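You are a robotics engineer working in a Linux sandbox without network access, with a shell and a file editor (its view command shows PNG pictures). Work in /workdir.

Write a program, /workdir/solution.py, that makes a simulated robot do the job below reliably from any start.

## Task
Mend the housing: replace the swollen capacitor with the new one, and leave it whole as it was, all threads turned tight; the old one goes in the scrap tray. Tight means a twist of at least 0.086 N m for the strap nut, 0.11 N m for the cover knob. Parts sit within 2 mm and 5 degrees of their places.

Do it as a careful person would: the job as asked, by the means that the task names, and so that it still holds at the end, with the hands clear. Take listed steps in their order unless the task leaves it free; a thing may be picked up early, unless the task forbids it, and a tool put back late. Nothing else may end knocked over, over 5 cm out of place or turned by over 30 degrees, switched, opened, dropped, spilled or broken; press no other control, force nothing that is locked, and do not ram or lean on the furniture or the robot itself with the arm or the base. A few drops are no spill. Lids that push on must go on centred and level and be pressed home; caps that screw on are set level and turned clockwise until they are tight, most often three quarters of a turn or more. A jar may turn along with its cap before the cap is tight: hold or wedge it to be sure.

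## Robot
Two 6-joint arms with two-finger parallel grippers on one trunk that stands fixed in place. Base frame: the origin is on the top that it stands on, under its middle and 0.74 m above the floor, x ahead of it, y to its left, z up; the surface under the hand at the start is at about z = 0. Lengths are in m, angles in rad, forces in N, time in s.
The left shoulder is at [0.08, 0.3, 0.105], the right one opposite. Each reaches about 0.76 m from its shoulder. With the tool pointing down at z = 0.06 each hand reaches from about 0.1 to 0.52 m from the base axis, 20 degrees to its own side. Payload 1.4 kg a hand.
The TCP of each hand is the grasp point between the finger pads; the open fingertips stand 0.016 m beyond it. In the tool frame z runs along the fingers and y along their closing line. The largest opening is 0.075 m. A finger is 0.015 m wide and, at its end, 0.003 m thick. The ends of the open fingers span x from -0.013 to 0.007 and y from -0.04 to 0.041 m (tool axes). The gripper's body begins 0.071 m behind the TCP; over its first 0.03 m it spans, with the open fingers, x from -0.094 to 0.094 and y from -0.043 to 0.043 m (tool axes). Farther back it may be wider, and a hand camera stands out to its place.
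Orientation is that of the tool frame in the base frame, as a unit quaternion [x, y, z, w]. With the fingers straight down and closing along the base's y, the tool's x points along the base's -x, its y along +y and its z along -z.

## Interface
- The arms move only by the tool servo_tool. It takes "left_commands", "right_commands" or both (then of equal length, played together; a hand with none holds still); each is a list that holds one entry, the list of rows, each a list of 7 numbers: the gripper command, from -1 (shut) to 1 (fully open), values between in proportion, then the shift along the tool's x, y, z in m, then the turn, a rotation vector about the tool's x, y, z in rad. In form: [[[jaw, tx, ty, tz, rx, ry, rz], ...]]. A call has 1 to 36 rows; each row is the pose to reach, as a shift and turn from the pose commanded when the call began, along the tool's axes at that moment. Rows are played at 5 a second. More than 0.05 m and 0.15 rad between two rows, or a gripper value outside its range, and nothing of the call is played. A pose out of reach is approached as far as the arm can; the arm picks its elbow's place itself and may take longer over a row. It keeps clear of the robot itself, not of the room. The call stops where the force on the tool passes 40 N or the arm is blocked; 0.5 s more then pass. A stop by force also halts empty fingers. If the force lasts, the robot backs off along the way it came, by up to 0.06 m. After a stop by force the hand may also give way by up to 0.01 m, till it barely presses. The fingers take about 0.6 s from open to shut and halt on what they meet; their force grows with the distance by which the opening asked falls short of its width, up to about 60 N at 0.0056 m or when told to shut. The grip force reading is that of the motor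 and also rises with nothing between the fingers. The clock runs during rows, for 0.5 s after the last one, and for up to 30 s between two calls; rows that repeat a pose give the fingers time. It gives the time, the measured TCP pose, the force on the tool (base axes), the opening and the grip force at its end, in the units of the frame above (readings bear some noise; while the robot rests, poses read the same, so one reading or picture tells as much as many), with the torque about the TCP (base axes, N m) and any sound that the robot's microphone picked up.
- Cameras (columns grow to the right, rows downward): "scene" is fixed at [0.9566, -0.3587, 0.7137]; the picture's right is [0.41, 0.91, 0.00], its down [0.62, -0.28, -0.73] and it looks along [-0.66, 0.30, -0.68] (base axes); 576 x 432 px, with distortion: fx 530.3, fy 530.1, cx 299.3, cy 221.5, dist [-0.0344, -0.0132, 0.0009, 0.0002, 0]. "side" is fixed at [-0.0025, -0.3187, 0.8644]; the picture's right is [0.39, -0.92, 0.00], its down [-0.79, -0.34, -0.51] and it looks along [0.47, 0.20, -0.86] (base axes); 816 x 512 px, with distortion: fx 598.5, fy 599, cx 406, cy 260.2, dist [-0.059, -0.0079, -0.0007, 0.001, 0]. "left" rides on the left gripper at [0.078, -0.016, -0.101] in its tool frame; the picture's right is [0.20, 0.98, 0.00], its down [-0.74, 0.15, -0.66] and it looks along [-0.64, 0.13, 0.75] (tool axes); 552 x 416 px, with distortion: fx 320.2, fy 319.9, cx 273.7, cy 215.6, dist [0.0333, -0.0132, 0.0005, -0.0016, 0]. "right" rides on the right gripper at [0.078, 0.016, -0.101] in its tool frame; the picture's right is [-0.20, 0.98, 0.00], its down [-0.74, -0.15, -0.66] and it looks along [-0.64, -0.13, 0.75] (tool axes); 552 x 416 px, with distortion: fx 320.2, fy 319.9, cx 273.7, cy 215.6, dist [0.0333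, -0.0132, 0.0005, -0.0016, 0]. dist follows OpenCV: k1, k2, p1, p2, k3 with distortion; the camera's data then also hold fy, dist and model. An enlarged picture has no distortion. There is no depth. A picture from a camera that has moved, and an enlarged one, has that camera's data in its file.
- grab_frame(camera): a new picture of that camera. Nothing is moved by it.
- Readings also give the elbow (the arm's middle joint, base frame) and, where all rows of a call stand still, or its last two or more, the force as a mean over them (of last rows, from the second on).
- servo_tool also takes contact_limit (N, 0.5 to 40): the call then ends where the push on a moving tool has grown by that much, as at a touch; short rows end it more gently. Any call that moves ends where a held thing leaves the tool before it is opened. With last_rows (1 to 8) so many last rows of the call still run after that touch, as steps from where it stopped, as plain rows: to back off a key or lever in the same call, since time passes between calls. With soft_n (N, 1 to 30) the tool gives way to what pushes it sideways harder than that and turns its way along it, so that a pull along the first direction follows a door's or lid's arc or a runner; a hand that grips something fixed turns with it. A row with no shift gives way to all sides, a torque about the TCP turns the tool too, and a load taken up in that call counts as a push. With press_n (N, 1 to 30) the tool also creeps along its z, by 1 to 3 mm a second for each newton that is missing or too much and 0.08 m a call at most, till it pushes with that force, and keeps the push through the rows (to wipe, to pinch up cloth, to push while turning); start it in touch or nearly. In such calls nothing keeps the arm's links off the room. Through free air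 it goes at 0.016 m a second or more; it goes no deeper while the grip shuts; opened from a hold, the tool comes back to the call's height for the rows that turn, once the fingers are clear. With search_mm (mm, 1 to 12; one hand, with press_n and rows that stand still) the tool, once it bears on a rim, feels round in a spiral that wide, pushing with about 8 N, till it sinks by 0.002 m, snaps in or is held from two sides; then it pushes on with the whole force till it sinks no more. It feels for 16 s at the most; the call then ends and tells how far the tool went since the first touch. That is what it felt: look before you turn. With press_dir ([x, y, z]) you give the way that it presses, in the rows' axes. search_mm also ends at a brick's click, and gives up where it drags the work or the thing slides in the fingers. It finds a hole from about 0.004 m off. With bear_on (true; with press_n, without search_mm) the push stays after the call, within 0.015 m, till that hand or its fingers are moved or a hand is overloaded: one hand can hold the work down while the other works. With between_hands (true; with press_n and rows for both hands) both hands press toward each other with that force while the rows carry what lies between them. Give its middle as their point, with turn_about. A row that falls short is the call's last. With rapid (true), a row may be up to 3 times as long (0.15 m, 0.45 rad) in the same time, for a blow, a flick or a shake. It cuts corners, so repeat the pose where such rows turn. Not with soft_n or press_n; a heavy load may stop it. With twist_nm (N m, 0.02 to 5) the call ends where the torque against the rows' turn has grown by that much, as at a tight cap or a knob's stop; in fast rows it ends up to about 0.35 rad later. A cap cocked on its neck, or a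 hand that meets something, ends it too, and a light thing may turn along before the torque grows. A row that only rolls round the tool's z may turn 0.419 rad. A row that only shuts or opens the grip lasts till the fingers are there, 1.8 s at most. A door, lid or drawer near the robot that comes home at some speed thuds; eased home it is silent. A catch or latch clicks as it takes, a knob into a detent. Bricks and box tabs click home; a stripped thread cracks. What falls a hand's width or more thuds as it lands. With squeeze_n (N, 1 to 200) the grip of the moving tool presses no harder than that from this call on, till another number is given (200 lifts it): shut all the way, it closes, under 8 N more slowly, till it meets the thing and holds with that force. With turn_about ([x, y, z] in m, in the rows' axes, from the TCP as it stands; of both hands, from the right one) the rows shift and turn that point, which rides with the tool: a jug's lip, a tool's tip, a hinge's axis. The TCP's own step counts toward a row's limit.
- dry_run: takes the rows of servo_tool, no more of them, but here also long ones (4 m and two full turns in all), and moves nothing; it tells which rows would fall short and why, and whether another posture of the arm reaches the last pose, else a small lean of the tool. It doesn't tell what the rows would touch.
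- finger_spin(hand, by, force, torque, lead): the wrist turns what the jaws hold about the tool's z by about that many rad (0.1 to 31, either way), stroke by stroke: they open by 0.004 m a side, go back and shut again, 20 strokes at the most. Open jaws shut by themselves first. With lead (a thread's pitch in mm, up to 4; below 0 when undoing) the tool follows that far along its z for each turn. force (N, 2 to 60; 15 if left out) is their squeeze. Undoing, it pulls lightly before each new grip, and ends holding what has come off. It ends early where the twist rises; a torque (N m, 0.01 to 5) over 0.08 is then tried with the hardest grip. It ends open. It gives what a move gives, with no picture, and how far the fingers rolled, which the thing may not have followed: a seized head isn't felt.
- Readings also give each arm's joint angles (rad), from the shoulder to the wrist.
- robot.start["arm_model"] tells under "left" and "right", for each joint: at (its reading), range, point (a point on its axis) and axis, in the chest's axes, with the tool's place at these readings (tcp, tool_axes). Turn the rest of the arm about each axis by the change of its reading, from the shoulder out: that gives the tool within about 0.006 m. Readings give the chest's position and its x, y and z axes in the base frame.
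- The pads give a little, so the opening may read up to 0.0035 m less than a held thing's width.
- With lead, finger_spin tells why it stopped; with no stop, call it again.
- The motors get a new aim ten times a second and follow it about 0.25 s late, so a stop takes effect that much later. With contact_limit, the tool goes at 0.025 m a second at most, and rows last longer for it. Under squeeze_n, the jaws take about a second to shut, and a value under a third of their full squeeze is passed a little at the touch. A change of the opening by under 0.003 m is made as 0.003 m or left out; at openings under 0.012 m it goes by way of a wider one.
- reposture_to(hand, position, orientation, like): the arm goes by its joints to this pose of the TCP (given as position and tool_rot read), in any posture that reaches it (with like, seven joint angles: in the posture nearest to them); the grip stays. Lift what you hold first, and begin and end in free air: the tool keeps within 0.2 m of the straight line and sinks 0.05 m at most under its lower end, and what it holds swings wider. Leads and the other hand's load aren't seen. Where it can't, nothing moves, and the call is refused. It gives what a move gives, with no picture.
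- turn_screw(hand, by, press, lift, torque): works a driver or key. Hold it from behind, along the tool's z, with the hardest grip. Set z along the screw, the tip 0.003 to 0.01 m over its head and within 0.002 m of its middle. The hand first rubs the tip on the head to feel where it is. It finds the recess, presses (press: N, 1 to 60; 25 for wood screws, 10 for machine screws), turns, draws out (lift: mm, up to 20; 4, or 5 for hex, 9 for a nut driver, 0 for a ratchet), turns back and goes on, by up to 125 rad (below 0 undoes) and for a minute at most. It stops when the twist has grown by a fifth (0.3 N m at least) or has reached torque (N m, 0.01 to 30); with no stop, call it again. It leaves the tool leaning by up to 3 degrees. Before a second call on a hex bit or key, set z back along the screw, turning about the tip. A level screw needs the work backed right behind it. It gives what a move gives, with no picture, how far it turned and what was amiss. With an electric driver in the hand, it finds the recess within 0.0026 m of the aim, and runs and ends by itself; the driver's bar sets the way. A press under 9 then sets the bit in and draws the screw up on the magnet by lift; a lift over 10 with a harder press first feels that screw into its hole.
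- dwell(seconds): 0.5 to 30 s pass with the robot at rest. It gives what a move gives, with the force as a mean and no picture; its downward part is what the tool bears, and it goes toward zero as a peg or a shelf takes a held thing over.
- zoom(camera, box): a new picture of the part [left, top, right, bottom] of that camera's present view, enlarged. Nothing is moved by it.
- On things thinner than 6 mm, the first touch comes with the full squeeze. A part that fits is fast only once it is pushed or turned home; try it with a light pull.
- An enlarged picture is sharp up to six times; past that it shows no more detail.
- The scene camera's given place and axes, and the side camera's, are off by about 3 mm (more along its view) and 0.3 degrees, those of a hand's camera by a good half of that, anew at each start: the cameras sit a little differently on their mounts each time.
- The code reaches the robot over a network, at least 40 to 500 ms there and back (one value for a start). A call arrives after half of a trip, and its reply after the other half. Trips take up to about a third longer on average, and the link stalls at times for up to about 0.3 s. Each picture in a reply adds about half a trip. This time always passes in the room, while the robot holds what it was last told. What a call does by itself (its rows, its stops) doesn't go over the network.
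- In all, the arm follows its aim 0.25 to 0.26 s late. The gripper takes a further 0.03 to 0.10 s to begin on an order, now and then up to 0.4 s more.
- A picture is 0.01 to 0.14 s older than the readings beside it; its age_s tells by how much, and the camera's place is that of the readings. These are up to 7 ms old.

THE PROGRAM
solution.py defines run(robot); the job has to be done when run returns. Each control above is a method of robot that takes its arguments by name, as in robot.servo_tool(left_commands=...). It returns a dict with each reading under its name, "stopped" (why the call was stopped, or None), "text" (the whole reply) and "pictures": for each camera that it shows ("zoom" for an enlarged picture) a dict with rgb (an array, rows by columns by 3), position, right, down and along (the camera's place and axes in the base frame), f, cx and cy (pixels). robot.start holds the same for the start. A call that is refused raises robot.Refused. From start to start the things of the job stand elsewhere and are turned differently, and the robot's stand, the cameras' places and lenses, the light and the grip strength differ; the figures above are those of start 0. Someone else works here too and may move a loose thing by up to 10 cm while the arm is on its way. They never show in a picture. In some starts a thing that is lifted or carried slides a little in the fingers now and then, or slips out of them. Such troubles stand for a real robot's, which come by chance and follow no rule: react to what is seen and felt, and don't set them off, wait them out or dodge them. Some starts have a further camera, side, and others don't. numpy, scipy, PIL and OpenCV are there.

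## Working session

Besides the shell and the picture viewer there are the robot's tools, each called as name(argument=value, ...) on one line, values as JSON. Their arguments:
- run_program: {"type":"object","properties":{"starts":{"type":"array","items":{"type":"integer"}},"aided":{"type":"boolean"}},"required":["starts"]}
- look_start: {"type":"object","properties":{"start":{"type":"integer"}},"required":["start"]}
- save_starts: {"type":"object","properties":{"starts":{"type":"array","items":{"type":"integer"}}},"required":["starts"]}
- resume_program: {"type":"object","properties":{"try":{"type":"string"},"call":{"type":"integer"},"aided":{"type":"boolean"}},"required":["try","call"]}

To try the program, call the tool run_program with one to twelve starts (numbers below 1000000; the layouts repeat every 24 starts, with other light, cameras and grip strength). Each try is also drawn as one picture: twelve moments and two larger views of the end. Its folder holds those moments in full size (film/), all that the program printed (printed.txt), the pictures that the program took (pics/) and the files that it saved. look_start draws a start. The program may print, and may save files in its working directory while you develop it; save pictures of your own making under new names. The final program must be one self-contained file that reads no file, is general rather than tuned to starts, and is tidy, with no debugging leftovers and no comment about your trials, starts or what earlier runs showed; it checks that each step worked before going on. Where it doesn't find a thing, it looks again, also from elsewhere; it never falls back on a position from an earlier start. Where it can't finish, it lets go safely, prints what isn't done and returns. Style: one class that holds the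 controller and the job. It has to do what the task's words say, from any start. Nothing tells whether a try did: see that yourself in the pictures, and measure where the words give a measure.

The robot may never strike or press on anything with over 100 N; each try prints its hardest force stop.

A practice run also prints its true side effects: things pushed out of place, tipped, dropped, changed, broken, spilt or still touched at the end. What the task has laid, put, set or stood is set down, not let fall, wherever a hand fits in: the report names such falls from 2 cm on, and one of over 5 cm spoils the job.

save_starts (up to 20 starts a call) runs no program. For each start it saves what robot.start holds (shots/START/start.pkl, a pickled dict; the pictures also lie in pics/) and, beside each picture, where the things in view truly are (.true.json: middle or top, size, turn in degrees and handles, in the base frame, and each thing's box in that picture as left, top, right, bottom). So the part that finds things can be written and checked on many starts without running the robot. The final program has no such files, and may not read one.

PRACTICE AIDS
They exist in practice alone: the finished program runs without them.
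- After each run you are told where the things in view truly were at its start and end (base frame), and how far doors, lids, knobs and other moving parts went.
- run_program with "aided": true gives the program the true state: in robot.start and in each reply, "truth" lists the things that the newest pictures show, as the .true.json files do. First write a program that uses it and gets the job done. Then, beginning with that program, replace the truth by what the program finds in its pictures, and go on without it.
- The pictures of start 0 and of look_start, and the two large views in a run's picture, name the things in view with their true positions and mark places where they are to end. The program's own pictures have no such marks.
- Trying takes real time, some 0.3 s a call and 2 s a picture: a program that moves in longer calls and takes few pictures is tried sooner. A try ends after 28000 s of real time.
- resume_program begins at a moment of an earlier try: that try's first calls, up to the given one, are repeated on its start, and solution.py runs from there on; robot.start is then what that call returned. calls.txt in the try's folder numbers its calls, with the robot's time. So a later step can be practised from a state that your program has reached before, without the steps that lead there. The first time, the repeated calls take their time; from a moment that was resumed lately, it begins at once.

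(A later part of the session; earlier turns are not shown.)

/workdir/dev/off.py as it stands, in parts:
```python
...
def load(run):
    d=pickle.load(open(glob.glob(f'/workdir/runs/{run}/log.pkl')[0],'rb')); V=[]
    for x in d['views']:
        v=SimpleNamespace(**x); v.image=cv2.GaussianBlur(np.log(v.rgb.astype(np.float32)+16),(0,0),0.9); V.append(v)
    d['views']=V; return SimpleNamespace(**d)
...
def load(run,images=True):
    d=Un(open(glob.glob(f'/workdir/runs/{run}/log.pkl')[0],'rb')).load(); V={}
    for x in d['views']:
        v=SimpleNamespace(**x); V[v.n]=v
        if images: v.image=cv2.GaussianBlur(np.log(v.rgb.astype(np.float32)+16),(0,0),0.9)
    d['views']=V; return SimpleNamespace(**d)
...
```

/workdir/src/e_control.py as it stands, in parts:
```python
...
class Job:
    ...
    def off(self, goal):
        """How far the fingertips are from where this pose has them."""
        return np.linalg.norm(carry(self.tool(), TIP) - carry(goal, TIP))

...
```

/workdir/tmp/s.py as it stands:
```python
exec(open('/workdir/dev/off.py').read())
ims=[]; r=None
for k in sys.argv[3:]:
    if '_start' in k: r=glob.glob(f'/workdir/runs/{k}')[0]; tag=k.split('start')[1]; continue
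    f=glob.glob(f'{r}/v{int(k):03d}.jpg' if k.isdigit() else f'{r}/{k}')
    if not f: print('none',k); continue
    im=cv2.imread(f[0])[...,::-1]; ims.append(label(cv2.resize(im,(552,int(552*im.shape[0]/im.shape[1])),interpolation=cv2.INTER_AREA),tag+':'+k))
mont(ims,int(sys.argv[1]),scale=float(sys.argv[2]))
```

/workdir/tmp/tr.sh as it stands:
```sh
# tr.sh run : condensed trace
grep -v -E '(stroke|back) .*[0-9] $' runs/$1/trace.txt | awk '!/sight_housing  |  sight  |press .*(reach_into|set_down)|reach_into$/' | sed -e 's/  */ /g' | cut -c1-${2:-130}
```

```bash
cd /workdir; bash tmp/tr.sh 033_start73 150 | awk '$1>=907' | grep -v -E 'range lean|gap [0-9]|press 0 ' | sed -e 's/ rests//' | awk '/press 3/{printf "%s ",$6; next}{print}' | head -70; python3 tmp/s.py 3 0.8 033_start73 v050.jpg v070.jpg v069.jpg v118.jpg v121.jpg v117.jpg 'film/08*' 'film/09*' 'film/11*'; cat src/d_parts.py
```

```text
907 1687 !! Mishap the cover does not go onto its seat @ put_on>fit>seat
909 1690 sight_held cover d[-0.2 -0. 0.1] r[ 0. -0.2 -0. ] sup 0.82 n133 v124
911 1693 press 4 -> -1.8 off [-0.1 -0.9] F [0.1 0.5 4.2] <genexpr>
912 1694 press 9 -> -2.0 off [-0. -0.8] F [-0.1 1.4 9.3] <genexpr>
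912 1694 release cover table [310.6 274. -1.8] tilt 0
924 1708 grasp cover lean 17 r 247
928 1716 sight_held cover d[1.4 0.4 0.1] r[-0.1 2.1 0.1] sup 0.83 n137 v128
4.8 4.8 4.6 950 1753 sight_held cover d[ 0.6 -0.2 -0.5] r[ 0.1 0.4 -0. ] sup 0.81 n137 v129
5.1 4.8 4.9 972 1791 sight_held cover d[ 0.6 0.1 -0. ] r[0. 0.7 0. ] sup 0.86 n136 v130
4.6 5.1 4.7 994 1828 sight_held cover d[-0.3 -0.3 -0.3] r[ 0.1 -0.5 -0. ] sup 0.76 n137 v131
21.2 4.8 4.8 1016 1866 sight_held cover d[-0.1 -0. -0.4] r[-0. 0. 0.] sup 0.78 n136 v132
21.6 21.5 5.1 1038 1904 sight_held cover d[0.1 0.1 0.1] r[-0.1 0.2 0. ] sup 0.84 n138 v133
5.4 1045 1916 !! Mishap the cover does not go onto its seat @ put_on>fit>seat
1047 1920 sight_held cover d[-0.5 -0.1 0. ] r[ 0.1 -0.5 -0. ] sup 0.81 n136 v134
1049 1924 press 4 -> -2.1 off [ 0.7 -0.7] F [ 0.6 -1.1 3.8] <genexpr>
1050 1925 press 9 -> -2.5 off [ 1. -0.5] F [-1.4 -0.5 7.4] <genexpr>
1050 1925 release cover table [311.8 274.2 -1.9] tilt 0
1062 1938 grasp cover lean 17 r 248
1066 1945 sight_held cover d[1. 0.3 0. ] r[-0. 2. 0.] sup 0.77 n136 v138
4.7 4.4 4.7 1088 1984 sight_held cover d[ 0.6 -0.2 -0.5] r[ 0.1 0.3 -0. ] sup 0.82 n136 v139
4.7 4.9 5.1 1108 2019 sight_held cover d[ 0.5 -0.2 -0.3] r[ 0.1 0.3 -0. ] sup 0.80 n136 v140
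5.2 5.1 21.3 1130 2057 sight_held cover d[-0.2 -0.1 0. ] r[ 0. -0.2 -0. ] sup 0.78 n135 v141
21.1 21.3 21.0 1152 2094 sight_held cover d[-0.1 0.1 0.2] r[ 0. -0.1 -0. ] sup 0.79 n135 v142
21.0 4.7 5.2 1174 2132 sight_held cover d[ 0.2 -0.1 -0.2] r[-0. 0.1 0. ] sup 0.80 n135 v143
5.3 1181 2146 !! Mishap the cover does not go onto its seat @ put_on>fit>seat
1183 2149 sight_held cover d[-0.1 0.1 0. ] r[ 0.1 -0.1 -0. ] sup 0.82 n135 v144
1185 2153 press 4 -> -1.9 off [2.2 0.1] F [ 0.1 -0.2 3.7] <genexpr>
1186 2154 press 9 -> -2.3 off [2. 0.1] F [-0.5 1. 7.5] <genexpr>
1186 2154 release cover table [313.7 275.2 -2.1] tilt 0
1199 2169 grasp cover lean 17 r 250
1203 2176 sight_held cover d[1. 0.4 0.1] r[-0.1 2. 0. ] sup 0.82 n136 v148
5.0 4.9 20.7 1225 2213 sight_held cover d[-0.1 -0.3 -0.3] r[ 0.1 -0.3 -0. ] sup 0.76 n136 v149
5.0 5.2 5.0 1247 2252 sight_held cover d[ 0.5 -0.1 -0.2] r[ 0.1 0.5 -0. ] sup 0.80 n136 v150
5.3 5.0 21.2 1269 2290 sight_held cover d[ 1.5 -0.2 -0.2] r[ 0.1 1.5 -0. ] sup 0.77 n135 v151
20.4 4.4 -0.9 1289 2324 release cover housing [ 0. 0. 16.] tilt 0
1294 2328 sight_seated h -0.2 tilt 0.4 cover d[-0.3 0. 0. ] r[ 0. 0. -0.2] sup 0.84 n185 v153 err[-0. -3. -0.]
1294 2328 == STEP 15 fit the knob real 1672
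1297 2334 sight False knob d[0. 0. 0.] r[0. 0. 0.] sup 0.02 n73 v154 err[-92. 30. 1.]
1297 2334 !! Mishap the knob is not where it was @ put_on>fetch>pick
1305 2342 make_out knob d[ 91. -32.7 -3. ] r[ 0. 0. -0.1] sup 0.95 n73 v157 err[-1. -3. -2.]
1305 2342 spot knob d[ 91. -32.7 -3. ] r[ 0. 0. -0.1] err[-1. -3. -2.]
1315 2357 grasp knob lean 13 r 444
1320 2366 sight_held knob d[0.7 0. 0.6] r[ 0. 0.2 -0. ] sup 1.00 n35 v161
2.1 1326 2376 release knob housing [ 0. 0. 88.] tilt 0
1379 2505 sight_seated h 0.8 tilt 0.6 knob d[-0. 0.1 0. ] r[ 0. 0. -0.] sup 0.90 n73 v167 err[-0. -2. 0.]
1379 2505 == STEP 16 clear the hands real 1805
1381 2511 == END
none v069.jpg


# ------------------------------------------------------------------ the things of the job

# Each thing's frame lies under its middle as it stands upright. The housing's x runs along the strap.
STUDS = np.array([[-31.25, -31.25, 0], [31.25, -31.25, 0]]) * MM
SOCKET = STUDS.mean(0)
SWITCH = brick(-26.3, 28.2, 23.4, 19.4, 15, 32.2, 35.3 * DEG)
TERMINAL = brick(27.3, 28.3, 30.4, 14, 15, 27.4, -35.3 * DEG)
PLATE, STRAP_GRIP = brick(0, 0, 76, 14, 0, 2.3), brick(0, 0, 23.7, 11.8, 2.3, 13.6)
PLUG, CAN = brick(0, 0, 24, 10, 0, 7), brick(0, 0, 38, 20, 7, 37)
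PLANK, RAILS = brick(0, 0, 120, 120, 0, 11), [brick(0, y, 38, 5, 11, 20) for y in (8, -8)]
SHEET = pose((0, -0.0965, 0.002), rot(EX * 60 * DEG))


def foot_outline(eye):
    return np.vstack([ring(EZ * 0.3 * MM, 70 * MM, eye, 150, 1, "near"),
                      ring(EZ * 10.6 * MM, 66.05 * MM, eye, 150, 1, "brow", 4.37 * MM)])


def dome_outline(eye):
    outline = np.vstack([ring(EZ * 53.13 * MM, 55.19 * MM, eye, 150, 1, "brow", 7 * MM),
                         ring(EZ * 10.9 * MM, 64.9 * MM, eye, 150, 1, "near"),
                         ring(EZ * 60 * MM, 14 * MM, eye, 40, 1, "near")])
    return unhidden(outline, eye, [(0, 0, 0.0605, 0, 0.0555), (0, 0, 0.016, 0.066, 0.092)])


def cover_outline(eye):
    boss = np.vstack([barrel(14.05 * MM, 0.06, 71.75 * MM, eye, 48), ring(EZ * 71.75 * MM, 4.85 * MM, eye, 24, 1)])
    return np.vstack([dome_outline(eye), boss[boss[:, 2] > 0.0602]])


def closed_outline(eye):
    foot = unhidden(foot_outline(eye), eye, [(0, 0, 0.0605, 0, 0.0715), (0, 0, 0.0632, 0, 0.024)])
    return np.vstack([foot, placed(pose(0.016 * EZ), dome_outline(eye - 0.016 * EZ))])


def rim_outline(eye):
    return np.vstack([unhidden(foot_outline(eye), eye, [(0, 0, 0.0665, 0.02, 0.025)]),
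                      ring(EZ * 23.4 * MM, 66 * MM, eye, 150, 1, "brow", MM),
                      ring(EZ * 23.35 * MM, 63 * MM, eye, 120, -1, "near"),
                      ring(EZ * 14.9 * MM, 62 * MM, eye, 120, -1, "far")])


def open_outline(inside):
    """The open housing with these parts in it."""
    post = [(0, 0, 0.0048, 0.015, 0.0975)]
    pillars = [(x, y, 0.0054, 0.015, 0.055) for x, y, _ in STUDS]
    nuts = [(x, y, 0.0098, 0.057, 0.075) for k, (x, y, _) in enumerate(STUDS) if f"nut {k + 1}" in inside]
    loose = [brick(0, -31.25, 43, 25, 16, 56)] if any("capacitor" in name for name in inside) else []
    if "strap" in inside:
        loose += [brick(0, -31.25, 77, 15, 54.5, 58.5), brick(0, -31.25, 25.5, 13.5, 57, 70)]

    def shape(eye):
        blocks = np.vstack([block(*SWITCH, eye, 1, MM), block(*TERMINAL, eye, 0, 0.7 * MM, True),
                            ring(SWITCH[0][:3, 3] + 12.6 * MM * EZ, 3.8 * MM, eye, 16, -1, "far"),
                            oblong(SOCKET + 23.8 * MM * EZ, 0.038, 0.022, MM), oblong(SOCKET + 23.8 * MM * EZ, 0.025, 0.011, MM)])
        stem = np.vstack([flanks(CENTRE, 3.9 * MM, 0.025, 0.082, eye, 0, 2 * MM), flanks(CENTRE, 4.1 * MM, 0.087, 0.094, eye, 0, MM),
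                          ring(EZ * 0.097, 3.1 * MM, eye, 16)])
        legs = np.vstack([part for stud in STUDS for part in (flanks(stud, 4.8 * MM, 0.025, 0.054, eye, 0, 2 * MM),
                          flanks(stud, 2.5 * MM, 0.059, 0.065, eye, 0, MM), ring(stud + 67.9 * MM * EZ, 1.5 * MM, eye, 12))])
        parts = [unhidden(rim_outline(eye), eye, post + pillars + nuts, loose + [grown(SWITCH, MM), grown(TERMINAL, MM)]),
                 unhidden(blocks[blocks[:, 2] > 0.017], eye, post + pillars + nuts, loose),
                 unhidden(stem, eye, pillars + nuts, loose), unhidden(legs, eye, post + nuts, loose)]
        if "strap" in inside:
            parts.append(unhidden(block(pose(SOCKET + 55.3 * MM * EZ) @ STRAP_GRIP[0], STRAP_GRIP[1], eye, 0, MM), eye, post + nuts))
        return np.vstack(parts)
    return shape


def knob_outline(eye):
    bore = ring(CENTRE, 4.2 * MM, eye, 28 if eye[2] < -0.02 else 0)
    return np.vstack([barrel(12.2 * MM, 0, 17.7 * MM, eye, 48, 3.9 * MM), bore])


def nut_outline(eye):
    return np.vstack([barrel(8.55 * MM, 0, 11.85 * MM, eye, 40), ring(EZ * (11.85 * MM if eye[2] > 6 * MM else 0), 2.9 * MM, eye, 16)])


def strap_outline(eye):
    holes = [ring((x, 0, 2.3 * MM), 3 * MM, eye, 20) for x in STUDS[:, 0]]
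    plate = unhidden(np.vstack([oblong(2.3 * MM * EZ, 0.076, 0.014, 4 * MM, 2 * MM), *holes]), eye, boxes=[grown(STRAP_GRIP, 0.4 * MM)])
    return np.vstack([plate, block(*STRAP_GRIP, eye, 0, MM, spacing=MM)])


def capacitor_outline(eye):
    plug = block(*PLUG, eye, 0, MM, spacing=MM)
    return np.vstack([unhidden(block(*CAN, eye, 0, 1.3 * MM), eye, boxes=[brick(0, 0, 25, 11, -0.5, 6.5)]),
                      unhidden(plug[plug[:, 2] < 6 * MM], eye, boxes=[grown(CAN, 0.4 * MM)])])


def tray_outline(eye):
    return np.vstack([block(*brick(0, 0, 130, 110, 0, 30), eye, 1, MM, spacing=3 * MM), oblong(0.03 * EZ, 0.124, 0.104, 8 * MM, 8 * MM)])


def board_outline(eye):
    return np.vstack([block(*PLANK, eye, 1, 0.7 * MM, spacing=3 * MM)] + [block(*rail, eye, 0, 0.5 * MM) for rail in RAILS])


def leaflet_marks():
    """Points on the leaflet's face, weighted by how dark its drawings make them."""
    x, y = np.meshgrid(np.linspace(-195, 195, 16), np.linspace(12, 285, 11))
    drawings = [(-152, 75, 37, 1), (50, 70, 44, 1), (151, 67, 45, 1), (-51, 38, 42, 0.5), (-152, 186, 40, 0.7),
                (-51, 186, 38, 0.5), (50, 186, 38, 0.4), (151, 186, 38, 0.35)]
    dark = sum(depth * np.clip((radius - np.hypot(x - a, y - b)) / 14 + 0.5, 0, 1) for a, b, radius, depth in drawings)
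    weights = (dark - cv2.GaussianBlur(dark, (0, 0), 1.6, borderType=cv2.BORDER_REFLECT)).ravel()
    return carry(SHEET, np.c_[x.ravel(), y.ravel(), 0 * weights] * MM), weights / weights.clip(0).sum()


def kind(outline, solids, colour=None, radii=(0, 0), period=0.0, **handling):
    """What a thing looks like: radii bound its patch of colour, period is the turn after which it looks the same (0: any)."""
    points = np.vstack([skin(solid, max(4 * MM, solid[1].max() / 7)) for solid in solids])
    return SimpleNamespace(outline=outline, solids=solids, colour=colour, radii=np.array(radii) * MM, period=period, skin=points,
                           middle=(points.min(0) + points.max(0)) / 2, size=np.ptp(points, axis=0), **handling)


def part(outline, solids, colour, radii, period, hold, width, opening, squeeze, leans, entry, rest=0.0, pitch=0.0, twist=0.0):
    """A part of the housing, in mm: the height and width at which it is held, the height over its seat at which it
    first meets the housing, and that at which its thread begins."""
    return kind(outline, solids, colour, radii, period, hold=hold * MM, width=width * MM, opening=opening * MM, squeeze=squeeze,
                leans=leans, entry=entry * MM, rest=rest * MM, pitch=pitch * MM, twist=twist)


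HOUSING = kind(closed_outline, [drum(0, 0, 70, 0, 15), drum(0, 0, 4.2, 15, 97), SWITCH, TERMINAL, brick(0, -31.25, 38, 22, 15, 24)]
               + [drum(x, y, *rest) for x, y, _ in STUDS / MM for rest in ((4.8, 15, 55.3), (2.5, 55.3, 68))]
               + [brick(*level(turn)[:2] * 65, 5, 34, 15, 24, turn) for turn in np.arange(12) * np.pi / 6], "brown", (42, 95))
TRAY = kind(tray_outline, [brick(0, 0, 130, 110, 0, 4)] + [brick(x, 0, 3.5, 110, 0, 30) for x in (63.5, -63.5)]
            + [brick(0, y, 130, 3.5, 0, 30) for y in (53.5, -53.5)], "red", (36, 100), np.pi)
BOARD = kind(board_outline, [PLANK, *RAILS], "board", (36, 100), np.pi)
LEAFLET = kind(None, [(SHEET @ pose((0, 0.152, -0.005)), np.array([0.44, 0.325, 0.03])), brick(0, 45, 300, 120, 0, 150)])
COVER = part(cover_outline, [drum(0, 0, 62, 0, 60), drum(0, 0, 65, 8, 12), drum(0, 0, 14, 60, 72)], "brown", (36, 90), 0,
             68.4, 28, 50, 30, (0.3, 0.38, 0.46, 0.54), 81)
KNOB = part(knob_outline, [drum(0, 0, 12.5, 0, 18)], "brass", (7, 21), 0, 8.5, 24, 34, 20, (0.22, 0.3, 0.12, 0.4), 9, 7.5, 1.25, 0.18)
NUT = part(nut_outline, [drum(0, 0, 8.7, 0, 12)], "brass", (5, 15), 0, 9.4, 17, 24, 20, (0.22, 0.3, 0.12, 0.4), 10.3, 5.1, 0.8, 0.13)
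STRAP = part(strap_outline, [PLATE, STRAP_GRIP], "red", (5, 19), np.pi, 8.7, 23.5, 32, 25, (0.1, 0.2, 0.3, 0.0, 0.4), 12.6)
CAPACITOR = part(capacitor_outline, [PLUG, CAN], "blue", (9, 30), np.pi, 31, 37.5, 42.5, 40, (0.1, 0.2, 0.3, 0.0, 0.4), 5.8)
SWOLLEN = SimpleNamespace(**{**vars(CAPACITOR), "colour": "soot"})

# The parts in the order in which they come off, with their seats in the housing.
PARTS = {"knob": (KNOB, 88 * MM * EZ), "cover": (COVER, 16 * MM * EZ), "nut 1": (NUT, STUDS[0] + 57.6 * MM * EZ),
         "nut 2": (NUT, STUDS[1] + 57.6 * MM * EZ), "strap": (STRAP, SOCKET + 55.3 * MM * EZ),
         "old capacitor": (SWOLLEN, SOCKET + 18 * MM * EZ), "new capacitor": (CAPACITOR, SOCKET + 18 * MM * EZ)}


def postures(kind):
    """The ways in which a part may lie, as rotations."""
    yaws = np.arange(0, 2 * np.pi, 15 * DEG)
    if not kind.period:
        return [np.eye(3)] + [rot(EZ * yaw) @ rot(EX * np.pi / 2) for yaw in yaws] + [rot(EX * np.pi)] * (kind is KNOB)
    tilts = [rot(EX * tilt * DEG) for tilt in (70, 90, 110)] + [rot(EY * np.pi / 2)] * (kind is not STRAP)
    return [rot(EZ * yaw) @ tilt for tilt in tilts for yaw in yaws] + [rot(EZ * yaw) @ rot(EX * tilt) for tilt in (0, np.pi) for yaw in yaws[:12]]


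def find_posture(view, kind, middle):
    """The best fit of a part that lies in any way about this point."""
    places = [pose(middle - turn @ kind.middle, turn) for turn in postures(kind)]
    spread, reaches = np.r_[0.01, 0.01, 0.006, 0.15, 0.15, 0.15], np.array([3, 2, 1.5, 1, 0.7]) * MM
    erect, tumbled = ([place for place in places if (place[2, 2] > 0.99) == up] for up in (True, False))
    fits = [recognise(view, kind.outline, group, 0.3 * kind.size.max() + 0.004, spread, reaches) for group in (erect, tumbled)]
    return max(fits, key=lambda fit: (fit.count > 25) * (fit.support + 0.04 * (fit.place[2, 2] > 0.98)))


def aligned(kind, place, like):
    """The same place of a symmetric thing, turned about its own axis so as to be most like another."""
    turn = heading(place[:3, :3].T @ like[:3, 0])
    return place @ upright(CENTRE, turn - wrap(turn, kind.period) if kind.period else turn)


def squared(kind, local):
    """A part's place in the tool frame once the pads have pushed it into line between them."""
    closing = local[1, :3]
    if kind.period or abs(closing[2]) > 0.7:
        index = np.abs(closing).argmax() if kind.period else 2
        axis = np.eye(3)[index] * np.sign(closing[index])
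    else:
        axis = unit(closing * (1, 1, 0))
    turn = rot(np.cross(local[:3, :3] @ axis, EY)) @ local[:3, :3]
    centre = kind.middle if abs(closing[2]) > 0.7 else kind.hold * EZ
    return pose(carry(local, centre) * (1, 0, 1) - turn @ centre, turn)


def screened(shape, place, solids):
    """The shape of a thing at this place, less what these solids hide."""
    cylinders = [(*at[:2, 3], size[0], at[2, 3] - size[1] / 2, at[2, 3] + size[1] / 2) for at, size in solids if len(size) == 2]
    boxes = [grown(solid, MM) for solid in solids if len(solid[1]) == 3]
    return lambda eye: placed(inverse(place), unhidden(placed(place, shape(eye)), carry(place, eye), cylinders, boxes))


def masked(view, solids):
    """A copy of the view that is blind to these solids."""
    view = SimpleNamespace(**{**vars(view), "blind": view.blind.copy()})
    for solid in solids:
        points = skin(solid, solid[1].max() / 2)
        points = points[carry(inverse(view.pose), points)[:, 2] > 0.02]
        if len(points):
            paint(view, view.blind, points)
    return view


def find_patches(views, kind, centre=(0.15, 0), reach=0.7, solids=()):
    """Places on the table or on these solids where a patch of the thing's colour and size shows, the likeliest first, with their scores."""
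    points = grounded(lattice(centre, reach, kind.radii[0] / 2), solids)
    scores = sum(blob_scores(view, kind.colour, points + kind.middle[2] * EZ, *kind.radii) for view in views)
    return [(points[index], scores[index]) for index in peaks(points, scores, kind.radii[1], 0.15, 4)]


def find_flat(views, kind, *region):
    """The place of a large thing that stands flat on the table, or None."""
    best = 0.95, None
    for point, score in find_patches(views, kind, *region):
        fits = []
        for view in views:
            centre = point
            for reach in (0.036, 0.014):
                places = [upright(centre, yaw) for yaw in np.arange(0, kind.period or 0.1, 10 * DEG)]
                fits.append(recognise(view, kind.outline, places, reach, np.r_[0.02, 0.02, 1e-4, 1e-3, 1e-3, 0.2], np.array([6, 4, 3, 2]) * MM))
                centre = fits[-1].place[:3, 3]
        fit = max(fits, key=lambda entry: entry.support * entry.count)
        best = max(best, (fit.support + 0.6 * score, flattened(fit.place)), key=lambda entry: entry[0])
    return best[1]


def find_leaflet(views, housing):
    """The place of the leaflet, whose face is turned toward the housing, or None."""
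    marks, weights = leaflet_marks()
    points, yaws = lattice(housing, 0.54, 0.03), np.arange(0, 2 * np.pi, 9 * DEG)
    offsets = housing[:2] - points[:, :2]
    ahead, aside = offsets @ np.array([np.sin(yaws), -np.cos(yaws)]), offsets @ np.array([np.cos(yaws), np.sin(yaws)])
    scores = sum(pattern_scores(view, marks, weights, points, yaws) for view in views) * ((ahead > 0.17) & (np.abs(aside) < 0.3))
    best = 0.32, None
    for index in peaks(points, scores.max(1), 0.05, 0.1, 8):
        point, yaw = points[index], yaws[scores[index].argmax()]
        for step in (0.008, 0.003):
            near, turns = lattice(point, 4 * step, step), yaw + np.arange(-4, 5) * 5 * step
            fine = sum(pattern_scores(view, marks, weights, near, turns) for view in views)
            point, yaw = near[fine.max(1).argmax()], turns[fine.max(0).argmax()]
        best = max(best, (fine.max(), upright(point, yaw)), key=lambda entry: entry[0])
    return best[1]
```

View /workdir/tmp/a.png

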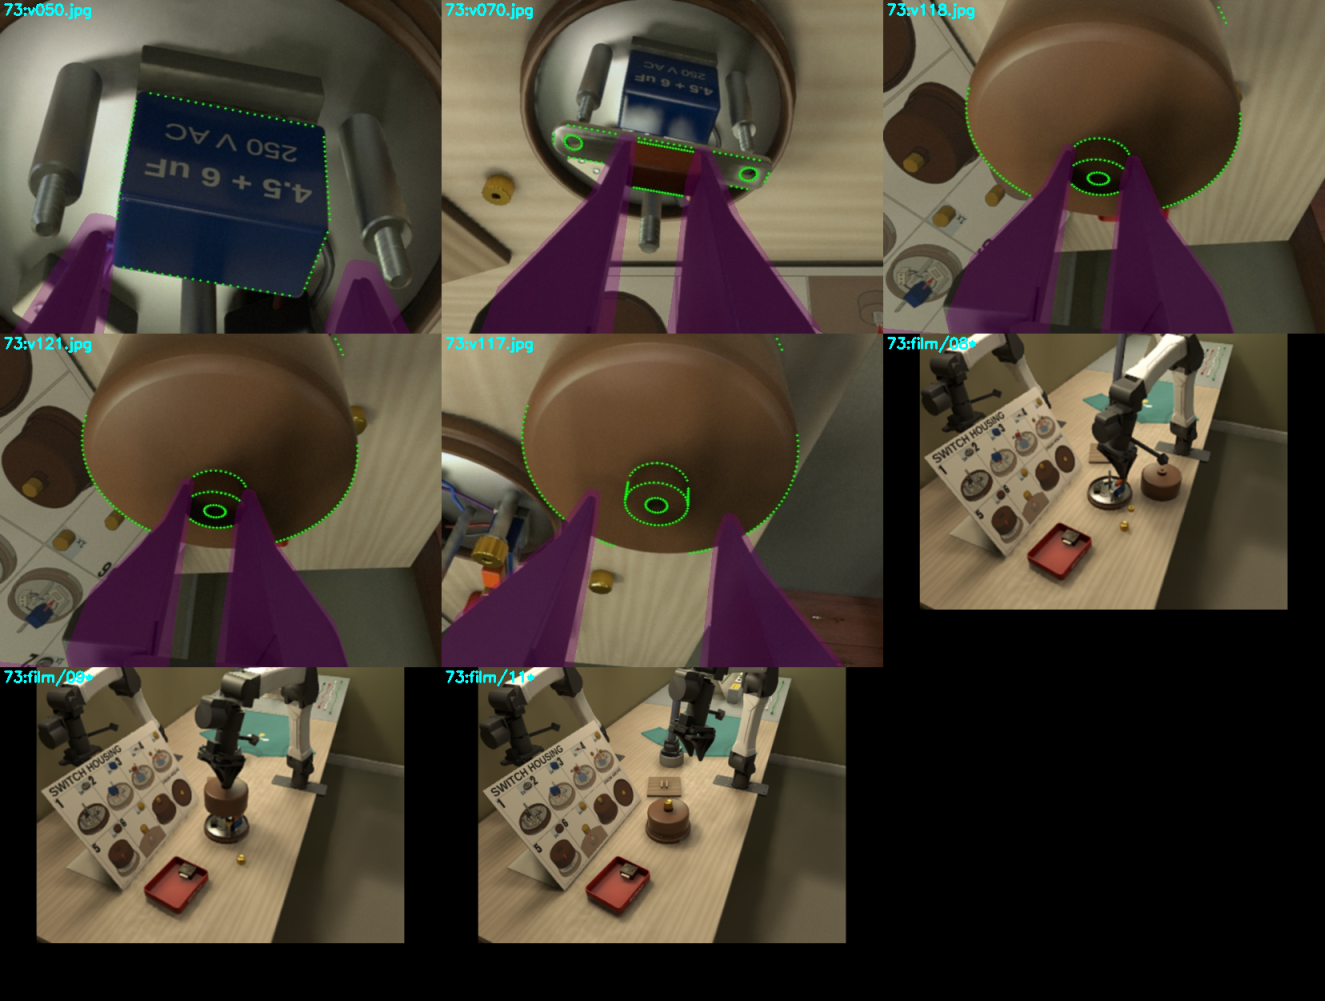

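```bash
cd /workdir; cat src/g_find.py
```

```text
    # -------------------------------------------------------------- looking

    def look(self, point=None, radius=None):
        """A view from the hand, enlarged to this radius round a point if one is given, with the fingers masked."""
        side, lens = self.arm.side, self.arm.lens
        if point is None:
            picture = self.robot.grab_frame(camera=side)["pictures"][side]
        else:
            lens.pose = self.tool() @ self.camera_mount()
            half = max(radius * lens.focal[0] / np.linalg.norm(point - lens.pose[:3, 3]), lens.size[1] / 12)
            half = np.minimum(half * lens.size / lens.size[1], lens.size / 2)
            middle = np.clip(project(lens, point), half, lens.size - half)
            picture = self.robot.zoom(camera=side, box=[int(round(value)) for value in np.r_[middle - half, middle + half]])["pictures"]["zoom"]
        view = make_view(picture)
        view.q, view.sense, view.gap = self.joints(), self.arm.sense, self.gap()
        view.read = view.pose @ inverse(self.arm.mount)
        self.place_view(view)
        for solid in finger_solids(view.gap):
            paint(view, view.blind, carry(view.tool, solid), 0.011 * view.focal[0])
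        return view

    def place_view(self, view):
        view.tool = self.true_pose(view.q, view.read, view.sense)
        view.pose = view.tool @ self.camera_mount()

    def room_views(self):
        """A new view from each fixed camera, with the robot and the leaflet masked."""
        robot = MAST + [(place, 0.7 * size) for arm in self.arms.values() for place, size in self.links(arm)]
        cameras = [camera for camera in ("scene", "side") if camera in self.robot.start["pictures"]]
        return [masked(make_view(self.robot.grab_frame(camera=camera)["pictures"][camera]), robot) for camera in cameras]

    def without_decoys(self, view, thing):
        """The view with the leaflet and the other things of this one's colour masked."""
        others = [other for other in self.things.values() if other is not thing and other.sure and other.holder != "hand"
                  and other.kind.colour in (None, thing.kind.colour) and not (other.holder == "housing" and self.closed() and other.name != "knob")]
        return masked(view, [(place, size + 0.004) for other in others for place, size in self.solids(other)[:1 if other.kind is LEAFLET else None]])

    def closed(self):
        return "cover" not in self.things or self.things["cover"].holder == "housing"

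    def find_camera(self):
        """Find from the outline of the open fingers where the camera sits on the hand."""
        view = self.look(self.tool()[:3, 3], 0.045)
        view.pose, view.blind = self.arm.mount, np.zeros_like(view.blind)
        shape = finger_outline(view.gap)
        place, _ = slide_shape(view, shape, np.eye(4), 5 * MM)
        fit = fit_shape([view], shape, place, np.r_[[3 * MM] * 3, [1e-5] * 3], np.array([2, 1, 0.6, 0.5]) * MM, np.eye(4))
        if fit.support > 0.7:
            self.arm.lens_shift = -fit.place[:3, 3]
        return fit.support > 0.7

    def map_table(self, views):
        """Map the table's top: the convex outline of the even wood that these views show joined to the things on it."""
        side = int(len(self.cells) ** 0.5)
        marks = np.array([self.middle(thing)[:2] for thing in self.things.values()] + [(0, 0)])
        nearest = np.linalg.norm(self.cells[:, None, :2] - marks, axis=2).min(1)
        top = self.bare | (nearest < 0.04)
        for view in views:
            grey = cv2.GaussianBlur(view.image.mean(-1), (0, 0), 1)
            even = np.hypot(*np.gradient(grey)) < 0.028
            wood = spot_values(view, cv2.medianBlur(tint(view, "wood"), 5) * even, self.cells, np.zeros((1, 2))) > 0.7
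            wood = cv2.morphologyEx(wood.reshape(side, side).astype(np.uint8), cv2.MORPH_OPEN, np.ones((7, 7), np.uint8))
            regions = cv2.connectedComponents(wood, connectivity=4)[1].ravel()
            top |= np.isin(regions, regions[(nearest < 0.1) & (regions > 0)])
        hull = cv2.convexHull(cv2.findNonZero(top.reshape(side, side).astype(np.uint8)))
        self.bare = cv2.fillConvexPoly(np.zeros((side, side), np.uint8), hull, 1).ravel() > 0

    def survey(self, views):
        """Look in these views for the things that have not been found yet; gives the names of those still missing."""
        things = self.things
        for name, kind in (("housing", HOUSING), ("leaflet", LEAFLET), ("tray", TRAY), ("new capacitor", CAPACITOR), ("board", BOARD)):
            if name in things:
                continue
            thing = SimpleNamespace(name=name, kind=kind, holder="table", local=None, sure=kind is not CAPACITOR)
            seen = [self.without_decoys(view, thing) for view in views]
            if kind is LEAFLET and "housing" in things:
                thing.local = find_leaflet(views, self.middle(things["housing"]))
            elif kind is CAPACITOR:
                thing.local = next((pose(point) for point, score in find_patches(seen, kind) if score > 0.4), None)
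            elif kind is BOARD and "new capacitor" in things:
                thing.local = find_flat(seen, kind, self.middle(things["new capacitor"]), 0.16)
            elif kind in (HOUSING, TRAY):
                thing.local = find_flat(seen, kind)
            if thing.local is not None:
                things[name] = thing
        return [name for name in ("housing", "leaflet", "tray", "new capacitor") if name not in things]

    def sight_housing(self, reach=4 * MM, view=None):
        """Look at the housing and correct the arm by it; tells whether it is within reach of where it should be."""
        place, closed = self.housing(), self.closed()
        view = view or self.look(place[:3, 3] + 0.045 * EZ, 0.08 + reach)
        view = masked(view, [(at, size + 0.002) for at, size in self.solids(self.held)] if self.held else [])
        shape = closed_outline if closed else open_outline([name for name, thing in self.things.items() if thing.holder == "housing"])
        spread, reaches = np.r_[[0.01] * 3, 0.04, 0.04, 0.1], np.array([4 if closed else 3, 2, 1, 0.8]) * MM
        fit = fit_shape([view], shape, slide_shape(view, shape, place, reach)[0], spread, reaches)
        if not closed and (not self.yaw_known or fit.support < 0.7 and reach > 0.02):
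            fit = recognise(view, shape, [place @ upright(CENTRE, yaw) for yaw in np.arange(0, 2 * np.pi, 5 * DEG)], reach, spread, reaches)
        if fit.support < (0.55 if closed else 0.7) or fit.count < 60:
            return False
        change = difference(fit.place, place)
        if not (closed or self.yaw_known):
            self.move_housing(upright(place[:3, 3], heading(fit.place[:3, 0])))
            cover = self.things["cover"]
            cover.seat = inverse(self.housing()) @ place @ cover.seat
            self.yaw_known = True
        elif len(self.sightings) > 4 and (np.linalg.norm(change[:2]) > 5 * MM or abs(change[5]) > 4 * DEG):
            self.move_housing(fit.place)
        self.note(view, fit.place, fit.information)
        return True

    def scan_housing(self, views):
        """Take the housing to stand where its rim shows best in these views."""
        place, shape = self.housing(), closed_outline if self.closed() else rim_outline
        fits = [scan(self.without_decoys(view, self.things["housing"]), shape, place, 0.12) for view in views]
        fit = max(fits, key=lambda entry: entry.support * (entry.count > 60))
        if fit.support > 0.6 and fit.count > 60:
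            self.move_housing(upright(fit.place[:3, 3], heading(place[:3, 0])))

    def check_housing(self):
        """Make sure of the housing's place, and find it again if it has been moved."""
        if self.sight_housing() or self.sight_housing(0.025):
            return
        housing = self.things["housing"]
        housing.sure = False
        raise Mishap("the housing is not where it was")

    def sight(self, thing, reach=0.012):
        """Look at a thing on the table and take up its place; tells whether it is still there."""
        place, kind = self.place(thing), thing.kind
        view = self.look(self.middle(thing), kind.size.max() * 0.6 + 0.008 + reach / 2)
        rise = min(0.06 * kind.size.max(), 0.003)
        spread = np.r_[0.008, 0.008, rise, 1e-3, 1e-3, 0.1] if self.standing(thing) else np.r_[0.006, 0.006, 0.004, 0.04, 0.04, 0.06]
        fit = track(view, self.showing(thing), place, reach, spread)
        if fit.support < 0.85 and kind is not COVER:
            other = find_posture(view, kind, self.middle(thing))
            fit = other if other.support > fit.support + 0.1 and self.plausible(view, kind, other, 0.6) else fit
        if not self.plausible(view, kind, fit):
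            return False
        if fit.count > 25:
            self.adopt(thing, fit.place)
        return True

    def adopt(self, thing, place):
        """Take it that a thing lies on the table as it was seen."""
        place = aligned(thing.kind, place, thing.local)
        thing.local = upright(place[:3, 3], heading(place[:3, 0])) if place[2, 2] > 0.985 else place

    def showing(self, thing):
        """The shape of a thing on the table, less what its neighbours hide."""
        middle, kind = self.middle(thing)[None], thing.kind
        near = [solid for solid in self.obstacles(thing) if kind.size.min() * 0.6 < distances(middle, solid)[0] < 0.1]
        return screened(kind.outline, self.place(thing), near)

    def in_view(self, thing, goal):
        """Whether the hand's camera sees most of a thing on its way down to this pose."""
        eye = carry(inverse(self.place(thing)) @ goal, self.arm.mount[:3, 3])
        return len(self.showing(thing)(eye)) > 0.75 * len(thing.kind.outline(eye))

    def plausible(self, view, kind, fit, share=0.0):
        """Whether a fit has enough edges, with this share of its outline in view, and the thing's colour within them."""
        place, size = kind.solids[-1]
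        pixels = project(view, carry(fit.place, skin((place, 0.7 * size), size.max() / 4)))
        seen = in_sight(view, pixels)
        whole = len(kind.outline(carry(inverse(fit.place), view.pose[:3, 3])))
        coloured = kind is COVER or seen.any() and sample(tint(view, kind.colour), pixels[seen]).mean() > 0.15
        return fit.support > 0.65 and fit.count > share * whole and coloured

    def sight_held(self):
        """See how the thing lies in the fingers, searching more widely as long as it does not fit; tells whether that is clear."""
        thing, kind = self.held, self.held.kind
        view = self.look(self.middle(thing), kind.size.max() * 0.6 + 0.012)
        view.pose, pads = self.camera_mount(), np.array([0, 0, 0.01])
        firm, loose = np.r_[2 * MM, 0.4 * MM, MM, 0.003, 0.03, 0.003], np.r_[4 * MM, 1.5 * MM, 4 * MM, 0.08, 0.12, 0.08]
        prior = squared(kind, thing.local) if thing.square else thing.local
        fit = fit_shape([view], kind.outline, prior, firm if thing.square else loose, np.array([2, 1.2, 0.8, 0.6]) * MM)
        skews = [CENTRE] + [0.25 * sign * axis for axis in (EX, EZ) for sign in (1, -1)]
        for spread, tried in ((loose * (1, 0.5, 1, 0.1, 1, 0.1), skews[:1]), (loose, skews)):
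            least = fit.support + 0.06
            for turn, skew in product((0, 0.15, -0.15, 0.35, -0.35, 0.6, -0.6), tried) if fit.support < 0.82 else ():
                place = pose(pads, rot(EY * turn) @ rot(skew)) @ pose(-pads) @ prior
                start = slide_shape(view, kind.outline, place, 0.012)[0]
                other = fit_shape([view], kind.outline, start, spread, np.array([3, 2, 1, 0.6]) * MM, place)
                if other.support > least and other.count > 20:
                    fit, least = other, other.support
        if fit.support > 0.65:
            thing.local = fit.place
            thing.square = np.linalg.norm(difference(squared(kind, fit.place), fit.place)[3:]) < 3 * DEG
        return fit.support > 0.65

    def sight_seated(self, thing):
        """How a part lies over its seat: its height and its tilt. One that is not there is taken to have fallen."""
        self.check_housing()
        kind, place = thing.kind, shifted(self.home(thing), thing.raised * EZ)
        view = self.look(carry(place, kind.middle), kind.size.max() * 0.6 + 0.012)
        fit = track(view, self.showing(thing), place, 0.006, np.r_[0.3 * MM, 0.3 * MM, 4 * MM, 0.02, 0.02, 0.02])
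        if fit.count > 25 and not self.plausible(view, kind, fit):
            self.lose(thing)
            raise Mishap(f"the {thing.name} is not in its place")
        return fit.place[2, 3] - self.home(thing)[2, 3], np.arccos(min(fit.place[2, 2], 1))

    def sight_flat(self, thing, view, reach, point=None):
        """Take up the place of the tray or the board from a view of the hand, and correct the arm by it."""
        place = self.place(thing) if point is None else upright(point)
        turns = [place @ upright(CENTRE, yaw) for yaw in np.arange(0, np.pi, 9 * DEG)]
        fit = recognise(view, thing.kind.outline, turns, reach, np.r_[0.01, 0.01, 0.005, 0.02, 0.02, 0.1], np.array([6, 4, 2, 1.5]) * MM)
        if fit.support < 0.6 or fit.count < 60:
            return False
        thing.local = flattened(self.note(view, fit.place, fit.information, flat=True))
        return True

    def patches(self, thing, view, point, reach):
        """Places near a point at which the view shows the thing's colour."""
        return [foot for foot, _ in find_patches([self.without_decoys(view, thing)], thing.kind, point, reach, self.obstacles(thing))]

    def spot(self, thing, point):
        """Look for a thing, lying in any way, round this point."""
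        kind, wide, board = thing.kind, self.look(), self.things.get("board")
        if board and np.linalg.norm(self.middle(board) - point) < 0.13:
            self.sight_flat(board, wide, 0.025)
        if kind is TRAY:
            return any(self.sight_flat(thing, wide, 0.04, foot) for foot in self.patches(thing, wide, point, 0.14)[:3])
        if kind is COVER:
            fit = scan(masked(wide, self.solids(self.things["housing"])[:1]), kind.outline, upright(point), 0.12)
            if self.plausible(wide, kind, fit, 0.5):
                self.adopt(thing, fit.place)
            return self.plausible(wide, kind, fit, 0.5)
        for foot in self.patches(thing, wide, point, 0.14)[:3]:
            if np.linalg.norm((foot - point)[:2]) > 0.035 and self.approach(self.vantages(foot + 0.01 * EZ, 0.1)) is not None:
                point = foot
                foot = next(iter(self.patches(thing, self.look(), foot, 0.025)), foot)
            if self.make_out(thing, foot + kind.middle[2] * EZ):
                return True
        return False

    def make_out(self, thing, middle):
        """Look closely at how a part lies about this point; tells whether it is there."""
        kind, fits = thing.kind, []
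        while len(fits) < 2 and not (fits and fits[0].support > 0.9):
            view = self.look(middle, kind.size.max() * 0.6 + 0.02)
            fit = find_posture(view, kind, middle)
            if not self.plausible(view, kind, fit, 0.6):
                break
            fits.append(fit)
            middle = carry(fit.place, kind.middle)
        if fits:
            self.adopt(thing, max(fits, key=lambda entry: entry.support).place)
        return bool(fits)

    def clues(self, thing):
        """Places at which to look for a thing, the likeliest first."""
        last = self.middle(thing) * (1, 1, 0)
        yield last
        for region in ((last, 0.2), ((0.15, 0), 0.7)):
            views = [self.without_decoys(view, thing) for view in self.room_views()]
            yield from (point * (1, 1, 0) for point, _ in find_patches(views, thing.kind, *region, self.obstacles(thing))[:2])
        yield from (last + 0.1 * level(turn) for turn in np.arange(6) * np.pi / 3)

    def locate(self, thing):
        """Find a thing on the table with the hand's camera, wherever it has got to."""
        if not self.held:
            self.set_jaw(WIDE)
        for point in self.clues(thing):
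            vantages = self.vantages(point + 0.01 * EZ, 0.13 if thing.kind.size.max() > 0.1 else 0.1)
            if self.approach(vantages) is not None and self.spot(thing, point):
                thing.sure = True
                return
        raise Unfinished(f"the {thing.name} cannot be found")
```

```bash
cd /workdir; for r in runs/033_* runs/032_*; do [ -f $r/trace.txt ] || continue; echo "== $r"; awk '/STEP 10 /{p=1} p' $r/trace.txt | grep -E 'STEP|sight_held|rests|heard|seated|!!' | sed -e 's/  */ /g' | awk '/STEP/{printf "\n%s:",$5; next} /press 0 /{next} /press/{printf " %s",$6; next} /heard/{printf " (%s)",$6; next} /sight_held cover/{sub(/.*cover /,""); sub(/ sup.*/,""); printf " {%s}",$0; next} /seated/{printf " seated %s/%s",$5,$7} /!!/{printf " !!"}' | cut -c1-330; echo; done
```

```text
== runs/033_start72

10: 3.2 (snap) -1.9 seated 0.3/1.7
11: 0.3 seated 0.3/0.7
12: -0.3 seated 0.5/0.9
13: 0.6 seated 0.8/1.0
14: {d[ 1.8 -0.7 -1.2] r[ 0.3 2. -0.1]} 5.0 0.4 seated -0.1/0.5
15: 4.1 4.3 2.6 seated 2.4/0.9
16:

== runs/033_start73

10: 2.8 0.9 seated 4.7/6.8 !! 4.2 1.1 seated 4.7/6.7 !! 3.1 (snap) -1.5 seated 0.3/0.9
11: 9.0 11.5 9.1 11.9 11.6 11.6 12.0 12.3 7.5 11.5 11.3 11.1 12.3 12.2 12.3 12.0 !! !! !! !! 11.2 -0.8 seated 0.1/1.5
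12: -0.6 seated 0.4/1.2
13: 4.9 0.1 seated 0.7/1.4
14: {d[ 1.2 0.5 -0.1] r[-0.2 2. 0.1]} 4.9 5.2 5.4 {d[ 0.1 -0.2 -0. ] r[ 0.1 -0.6 -0. ]} 5.3 5.1 5.1 {d[ 0.9 0.2 -0.2] r[-0.1 0.9 0. ]} 5.0 5.1 5.3 {d[-0.4 -0.1 -0.1] r[-0. -0.5 0. ]} 5.1 5.5 5.2 {d[ 0.7 0.1 -0.2] r[ 0.1 0.7 -0. ]} 21.4 4.7 4.9 {d[ 1.1 0.2 -0.6] r[-0.2 0.9 0.1]} 5.4 !! {d[-0.2 -0. 0.1] r[ 0. -0.2 -0. ]} {d[1.4 0.
15: !! 2.1 seated 0.8/0.6
16:

== runs/033_start77

10: 3.1 (snap) -1.3 seated 0.5/0.1
11: -0.1 seated 0.3/1.0
12: -0.4 seated 0.5/1.1
13: 0.1 seated 0.9/0.9
14: {d[ 1.8 -0.1 -1.1] r[ 0.1 1.8 -0. ]} 4.6 4.9 4.9 {d[ 0.5 0.1 -0.4] r[ 0. 0.4 -0. ]} 5.1 4.5 0.3 seated -0.4/0.3
15: 2.9 seated 1.3/0.6
16:

== runs/033_start80

== runs/033_start83

10: 5.3 3.8 (snap) -0.4 seated 0.4/1.3
11: 0.8 seated 1.3/1.9
12: 0.4 !! seated 0.2/1.8
13: !! 0.6 seated 1.1/0.9
14: {d[0.2 0. 0.9] r[ 0.2 1.3 -0.1]} 5.7 21.8 4.6 {d[ 4.6 0.2 -2. ] r[-0.1 4.2 0. ]} 4.7 4.3 -0.1 seated -0.0/0.2
15: 2.5 seated 1.0/0.5
16:

== runs/033_start91

10: 5.1 6.1 6.1 2.3 (snap) -2.3 seated 0.5/0.9
11: 0.5 seated 0.2/0.2
12: 0.7 seated 0.8/1.0
13: 0.7 seated -0.1/0.8
14: {d[ 0.3 0.1 -1. ] r[-0.2 0.4 0.1]} -0.3 seated 0.0/0.4
15: 2.3 seated 1.1/1.1
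16:

== runs/032_start1

10: (snap) seated 0.2/0.4
11: seated 0.4/0.1
12: seated 0.3/0.4
13: seated 0./-0.4
14: {d[ 0.4 0.6 -0.5] r[-0.2 1.2 0.1]} {d[-0.8 -0.1 -0.2] r[-0.1 -1. 0. ]} seated 0./-0.3
15: !! !! !! !! !! !!

== runs/032_start11

10: (snap) seated 0.3/-0.
11: !! !!

== runs/032_start17

10: (snap) seated 0.2/0.8
11: seated -0.4/0.6
12: seated 0.2/-1.1
13: seated 0.3/1.1
14: {d[ 1. 0.1 -0.8] r[-0.1 0.4 0. ]} seated 0.3/-0.2
15:

== runs/032_start19

== runs/032_start20

10: !! (snap) seated 0.4/0.1
11: seated 0./-0.6
12: seated 0.2/-0.6
13: seated -0.1/-0.
14: {d[ 2.3 0.1 -0.1] r[-0.1 1.2 0. ]}

== runs/032_start3

10: !! !! (snap) seated 0.1/0.3
11:

== runs/032_start6

10: (snap) seated 0.4/0.5
11: seated -0.5/-1.2
12: seated 0.3/1.3
13:

== runs/032_start7

10: (snap) seated 0.4/0.1
11: seated -0.2/0.3
12: seated 0.1/0.8
13: seated 0./0.7
14: !! !! {d[ 0.2 0.3 -1.1] r[-0.3 0.3 0.1]} seated 0.1/0.
15:
```

```bash
cd /workdir; cat > tmp/t.py <<'E'
exec(open('dev/off.py').read())
R=load('033_start73',False)
for n in (116,117,118,119,120,121,128,129,151,152,153):
    v=R.views[n]; t=[x for k,x in v.truth.items() if 'housing cover' in k][0]; print(n,v.call,{k:x for k,x in t.items() if k not in('name','box')})
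E
python3 tmp/t.py | cut -c1-300
```

```text
116 780 {'centre': [0.299, 0.278, 0.036], 'size': [0.124, 0.124, 0.072], 'yaw': -174.0, 'tilt': 0, 'foot_top_z': [0.0, 0.072]}
117 782 {'centre': [0.299, 0.278, 0.036], 'size': [0.124, 0.124, 0.072], 'yaw': -174.0, 'tilt': 0, 'foot_top_z': [0.0, 0.072]}
118 790 {'centre': [0.388, 0.143, 0.142], 'size': [0.124, 0.124, 0.072], 'yaw': 166.0, 'tilt': 1, 'foot_top_z': [0.105, 0.179]}
119 812 {'centre': [0.391, 0.142, 0.14], 'size': [0.124, 0.124, 0.072], 'yaw': 175.0, 'tilt': 3, 'foot_top_z': [0.1, 0.18]}
120 834 {'centre': [0.39, 0.141, 0.138], 'size': [0.124, 0.124, 0.072], 'yaw': 176.0, 'tilt': 1, 'foot_top_z': [0.1, 0.175]}
121 856 {'centre': [0.391, 0.142, 0.139], 'size': [0.124, 0.124, 0.072], 'yaw': 175.0, 'tilt': 2, 'foot_top_z': [0.1, 0.179]}
128 928 {'centre': [0.392, 0.143, 0.141], 'size': [0.124, 0.124, 0.072], 'yaw': 176.0, 'tilt': 0, 'foot_top_z': [0.105, 0.178]}
129 950 {'centre': [0.39, 0.143, 0.139], 'size': [0.124, 0.124, 0.072], 'yaw': 175.0, 'tilt': 1, 'foot_top_z': [0.101, 0.177]}
151 1269 {'centre': [0.394, 0.145, 0.138], 'size': [0.124, 0.124, 0.072], 'yaw': 176.0, 'tilt': 2, 'foot_top_z': [0.1, 0.177]}
152 1293 {'centre': [0.389, 0.143, 0.052], 'size': [0.124, 0.124, 0.072], 'yaw': 176.0, 'tilt': 0, 'foot_top_z': [0.016, 0.088]}
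153 1294 {'centre': [0.389, 0.143, 0.052], 'size': [0.124, 0.124, 0.072], 'yaw': 176.0, 'tilt': 0, 'foot_top_z': [0.016, 0.088]}
```

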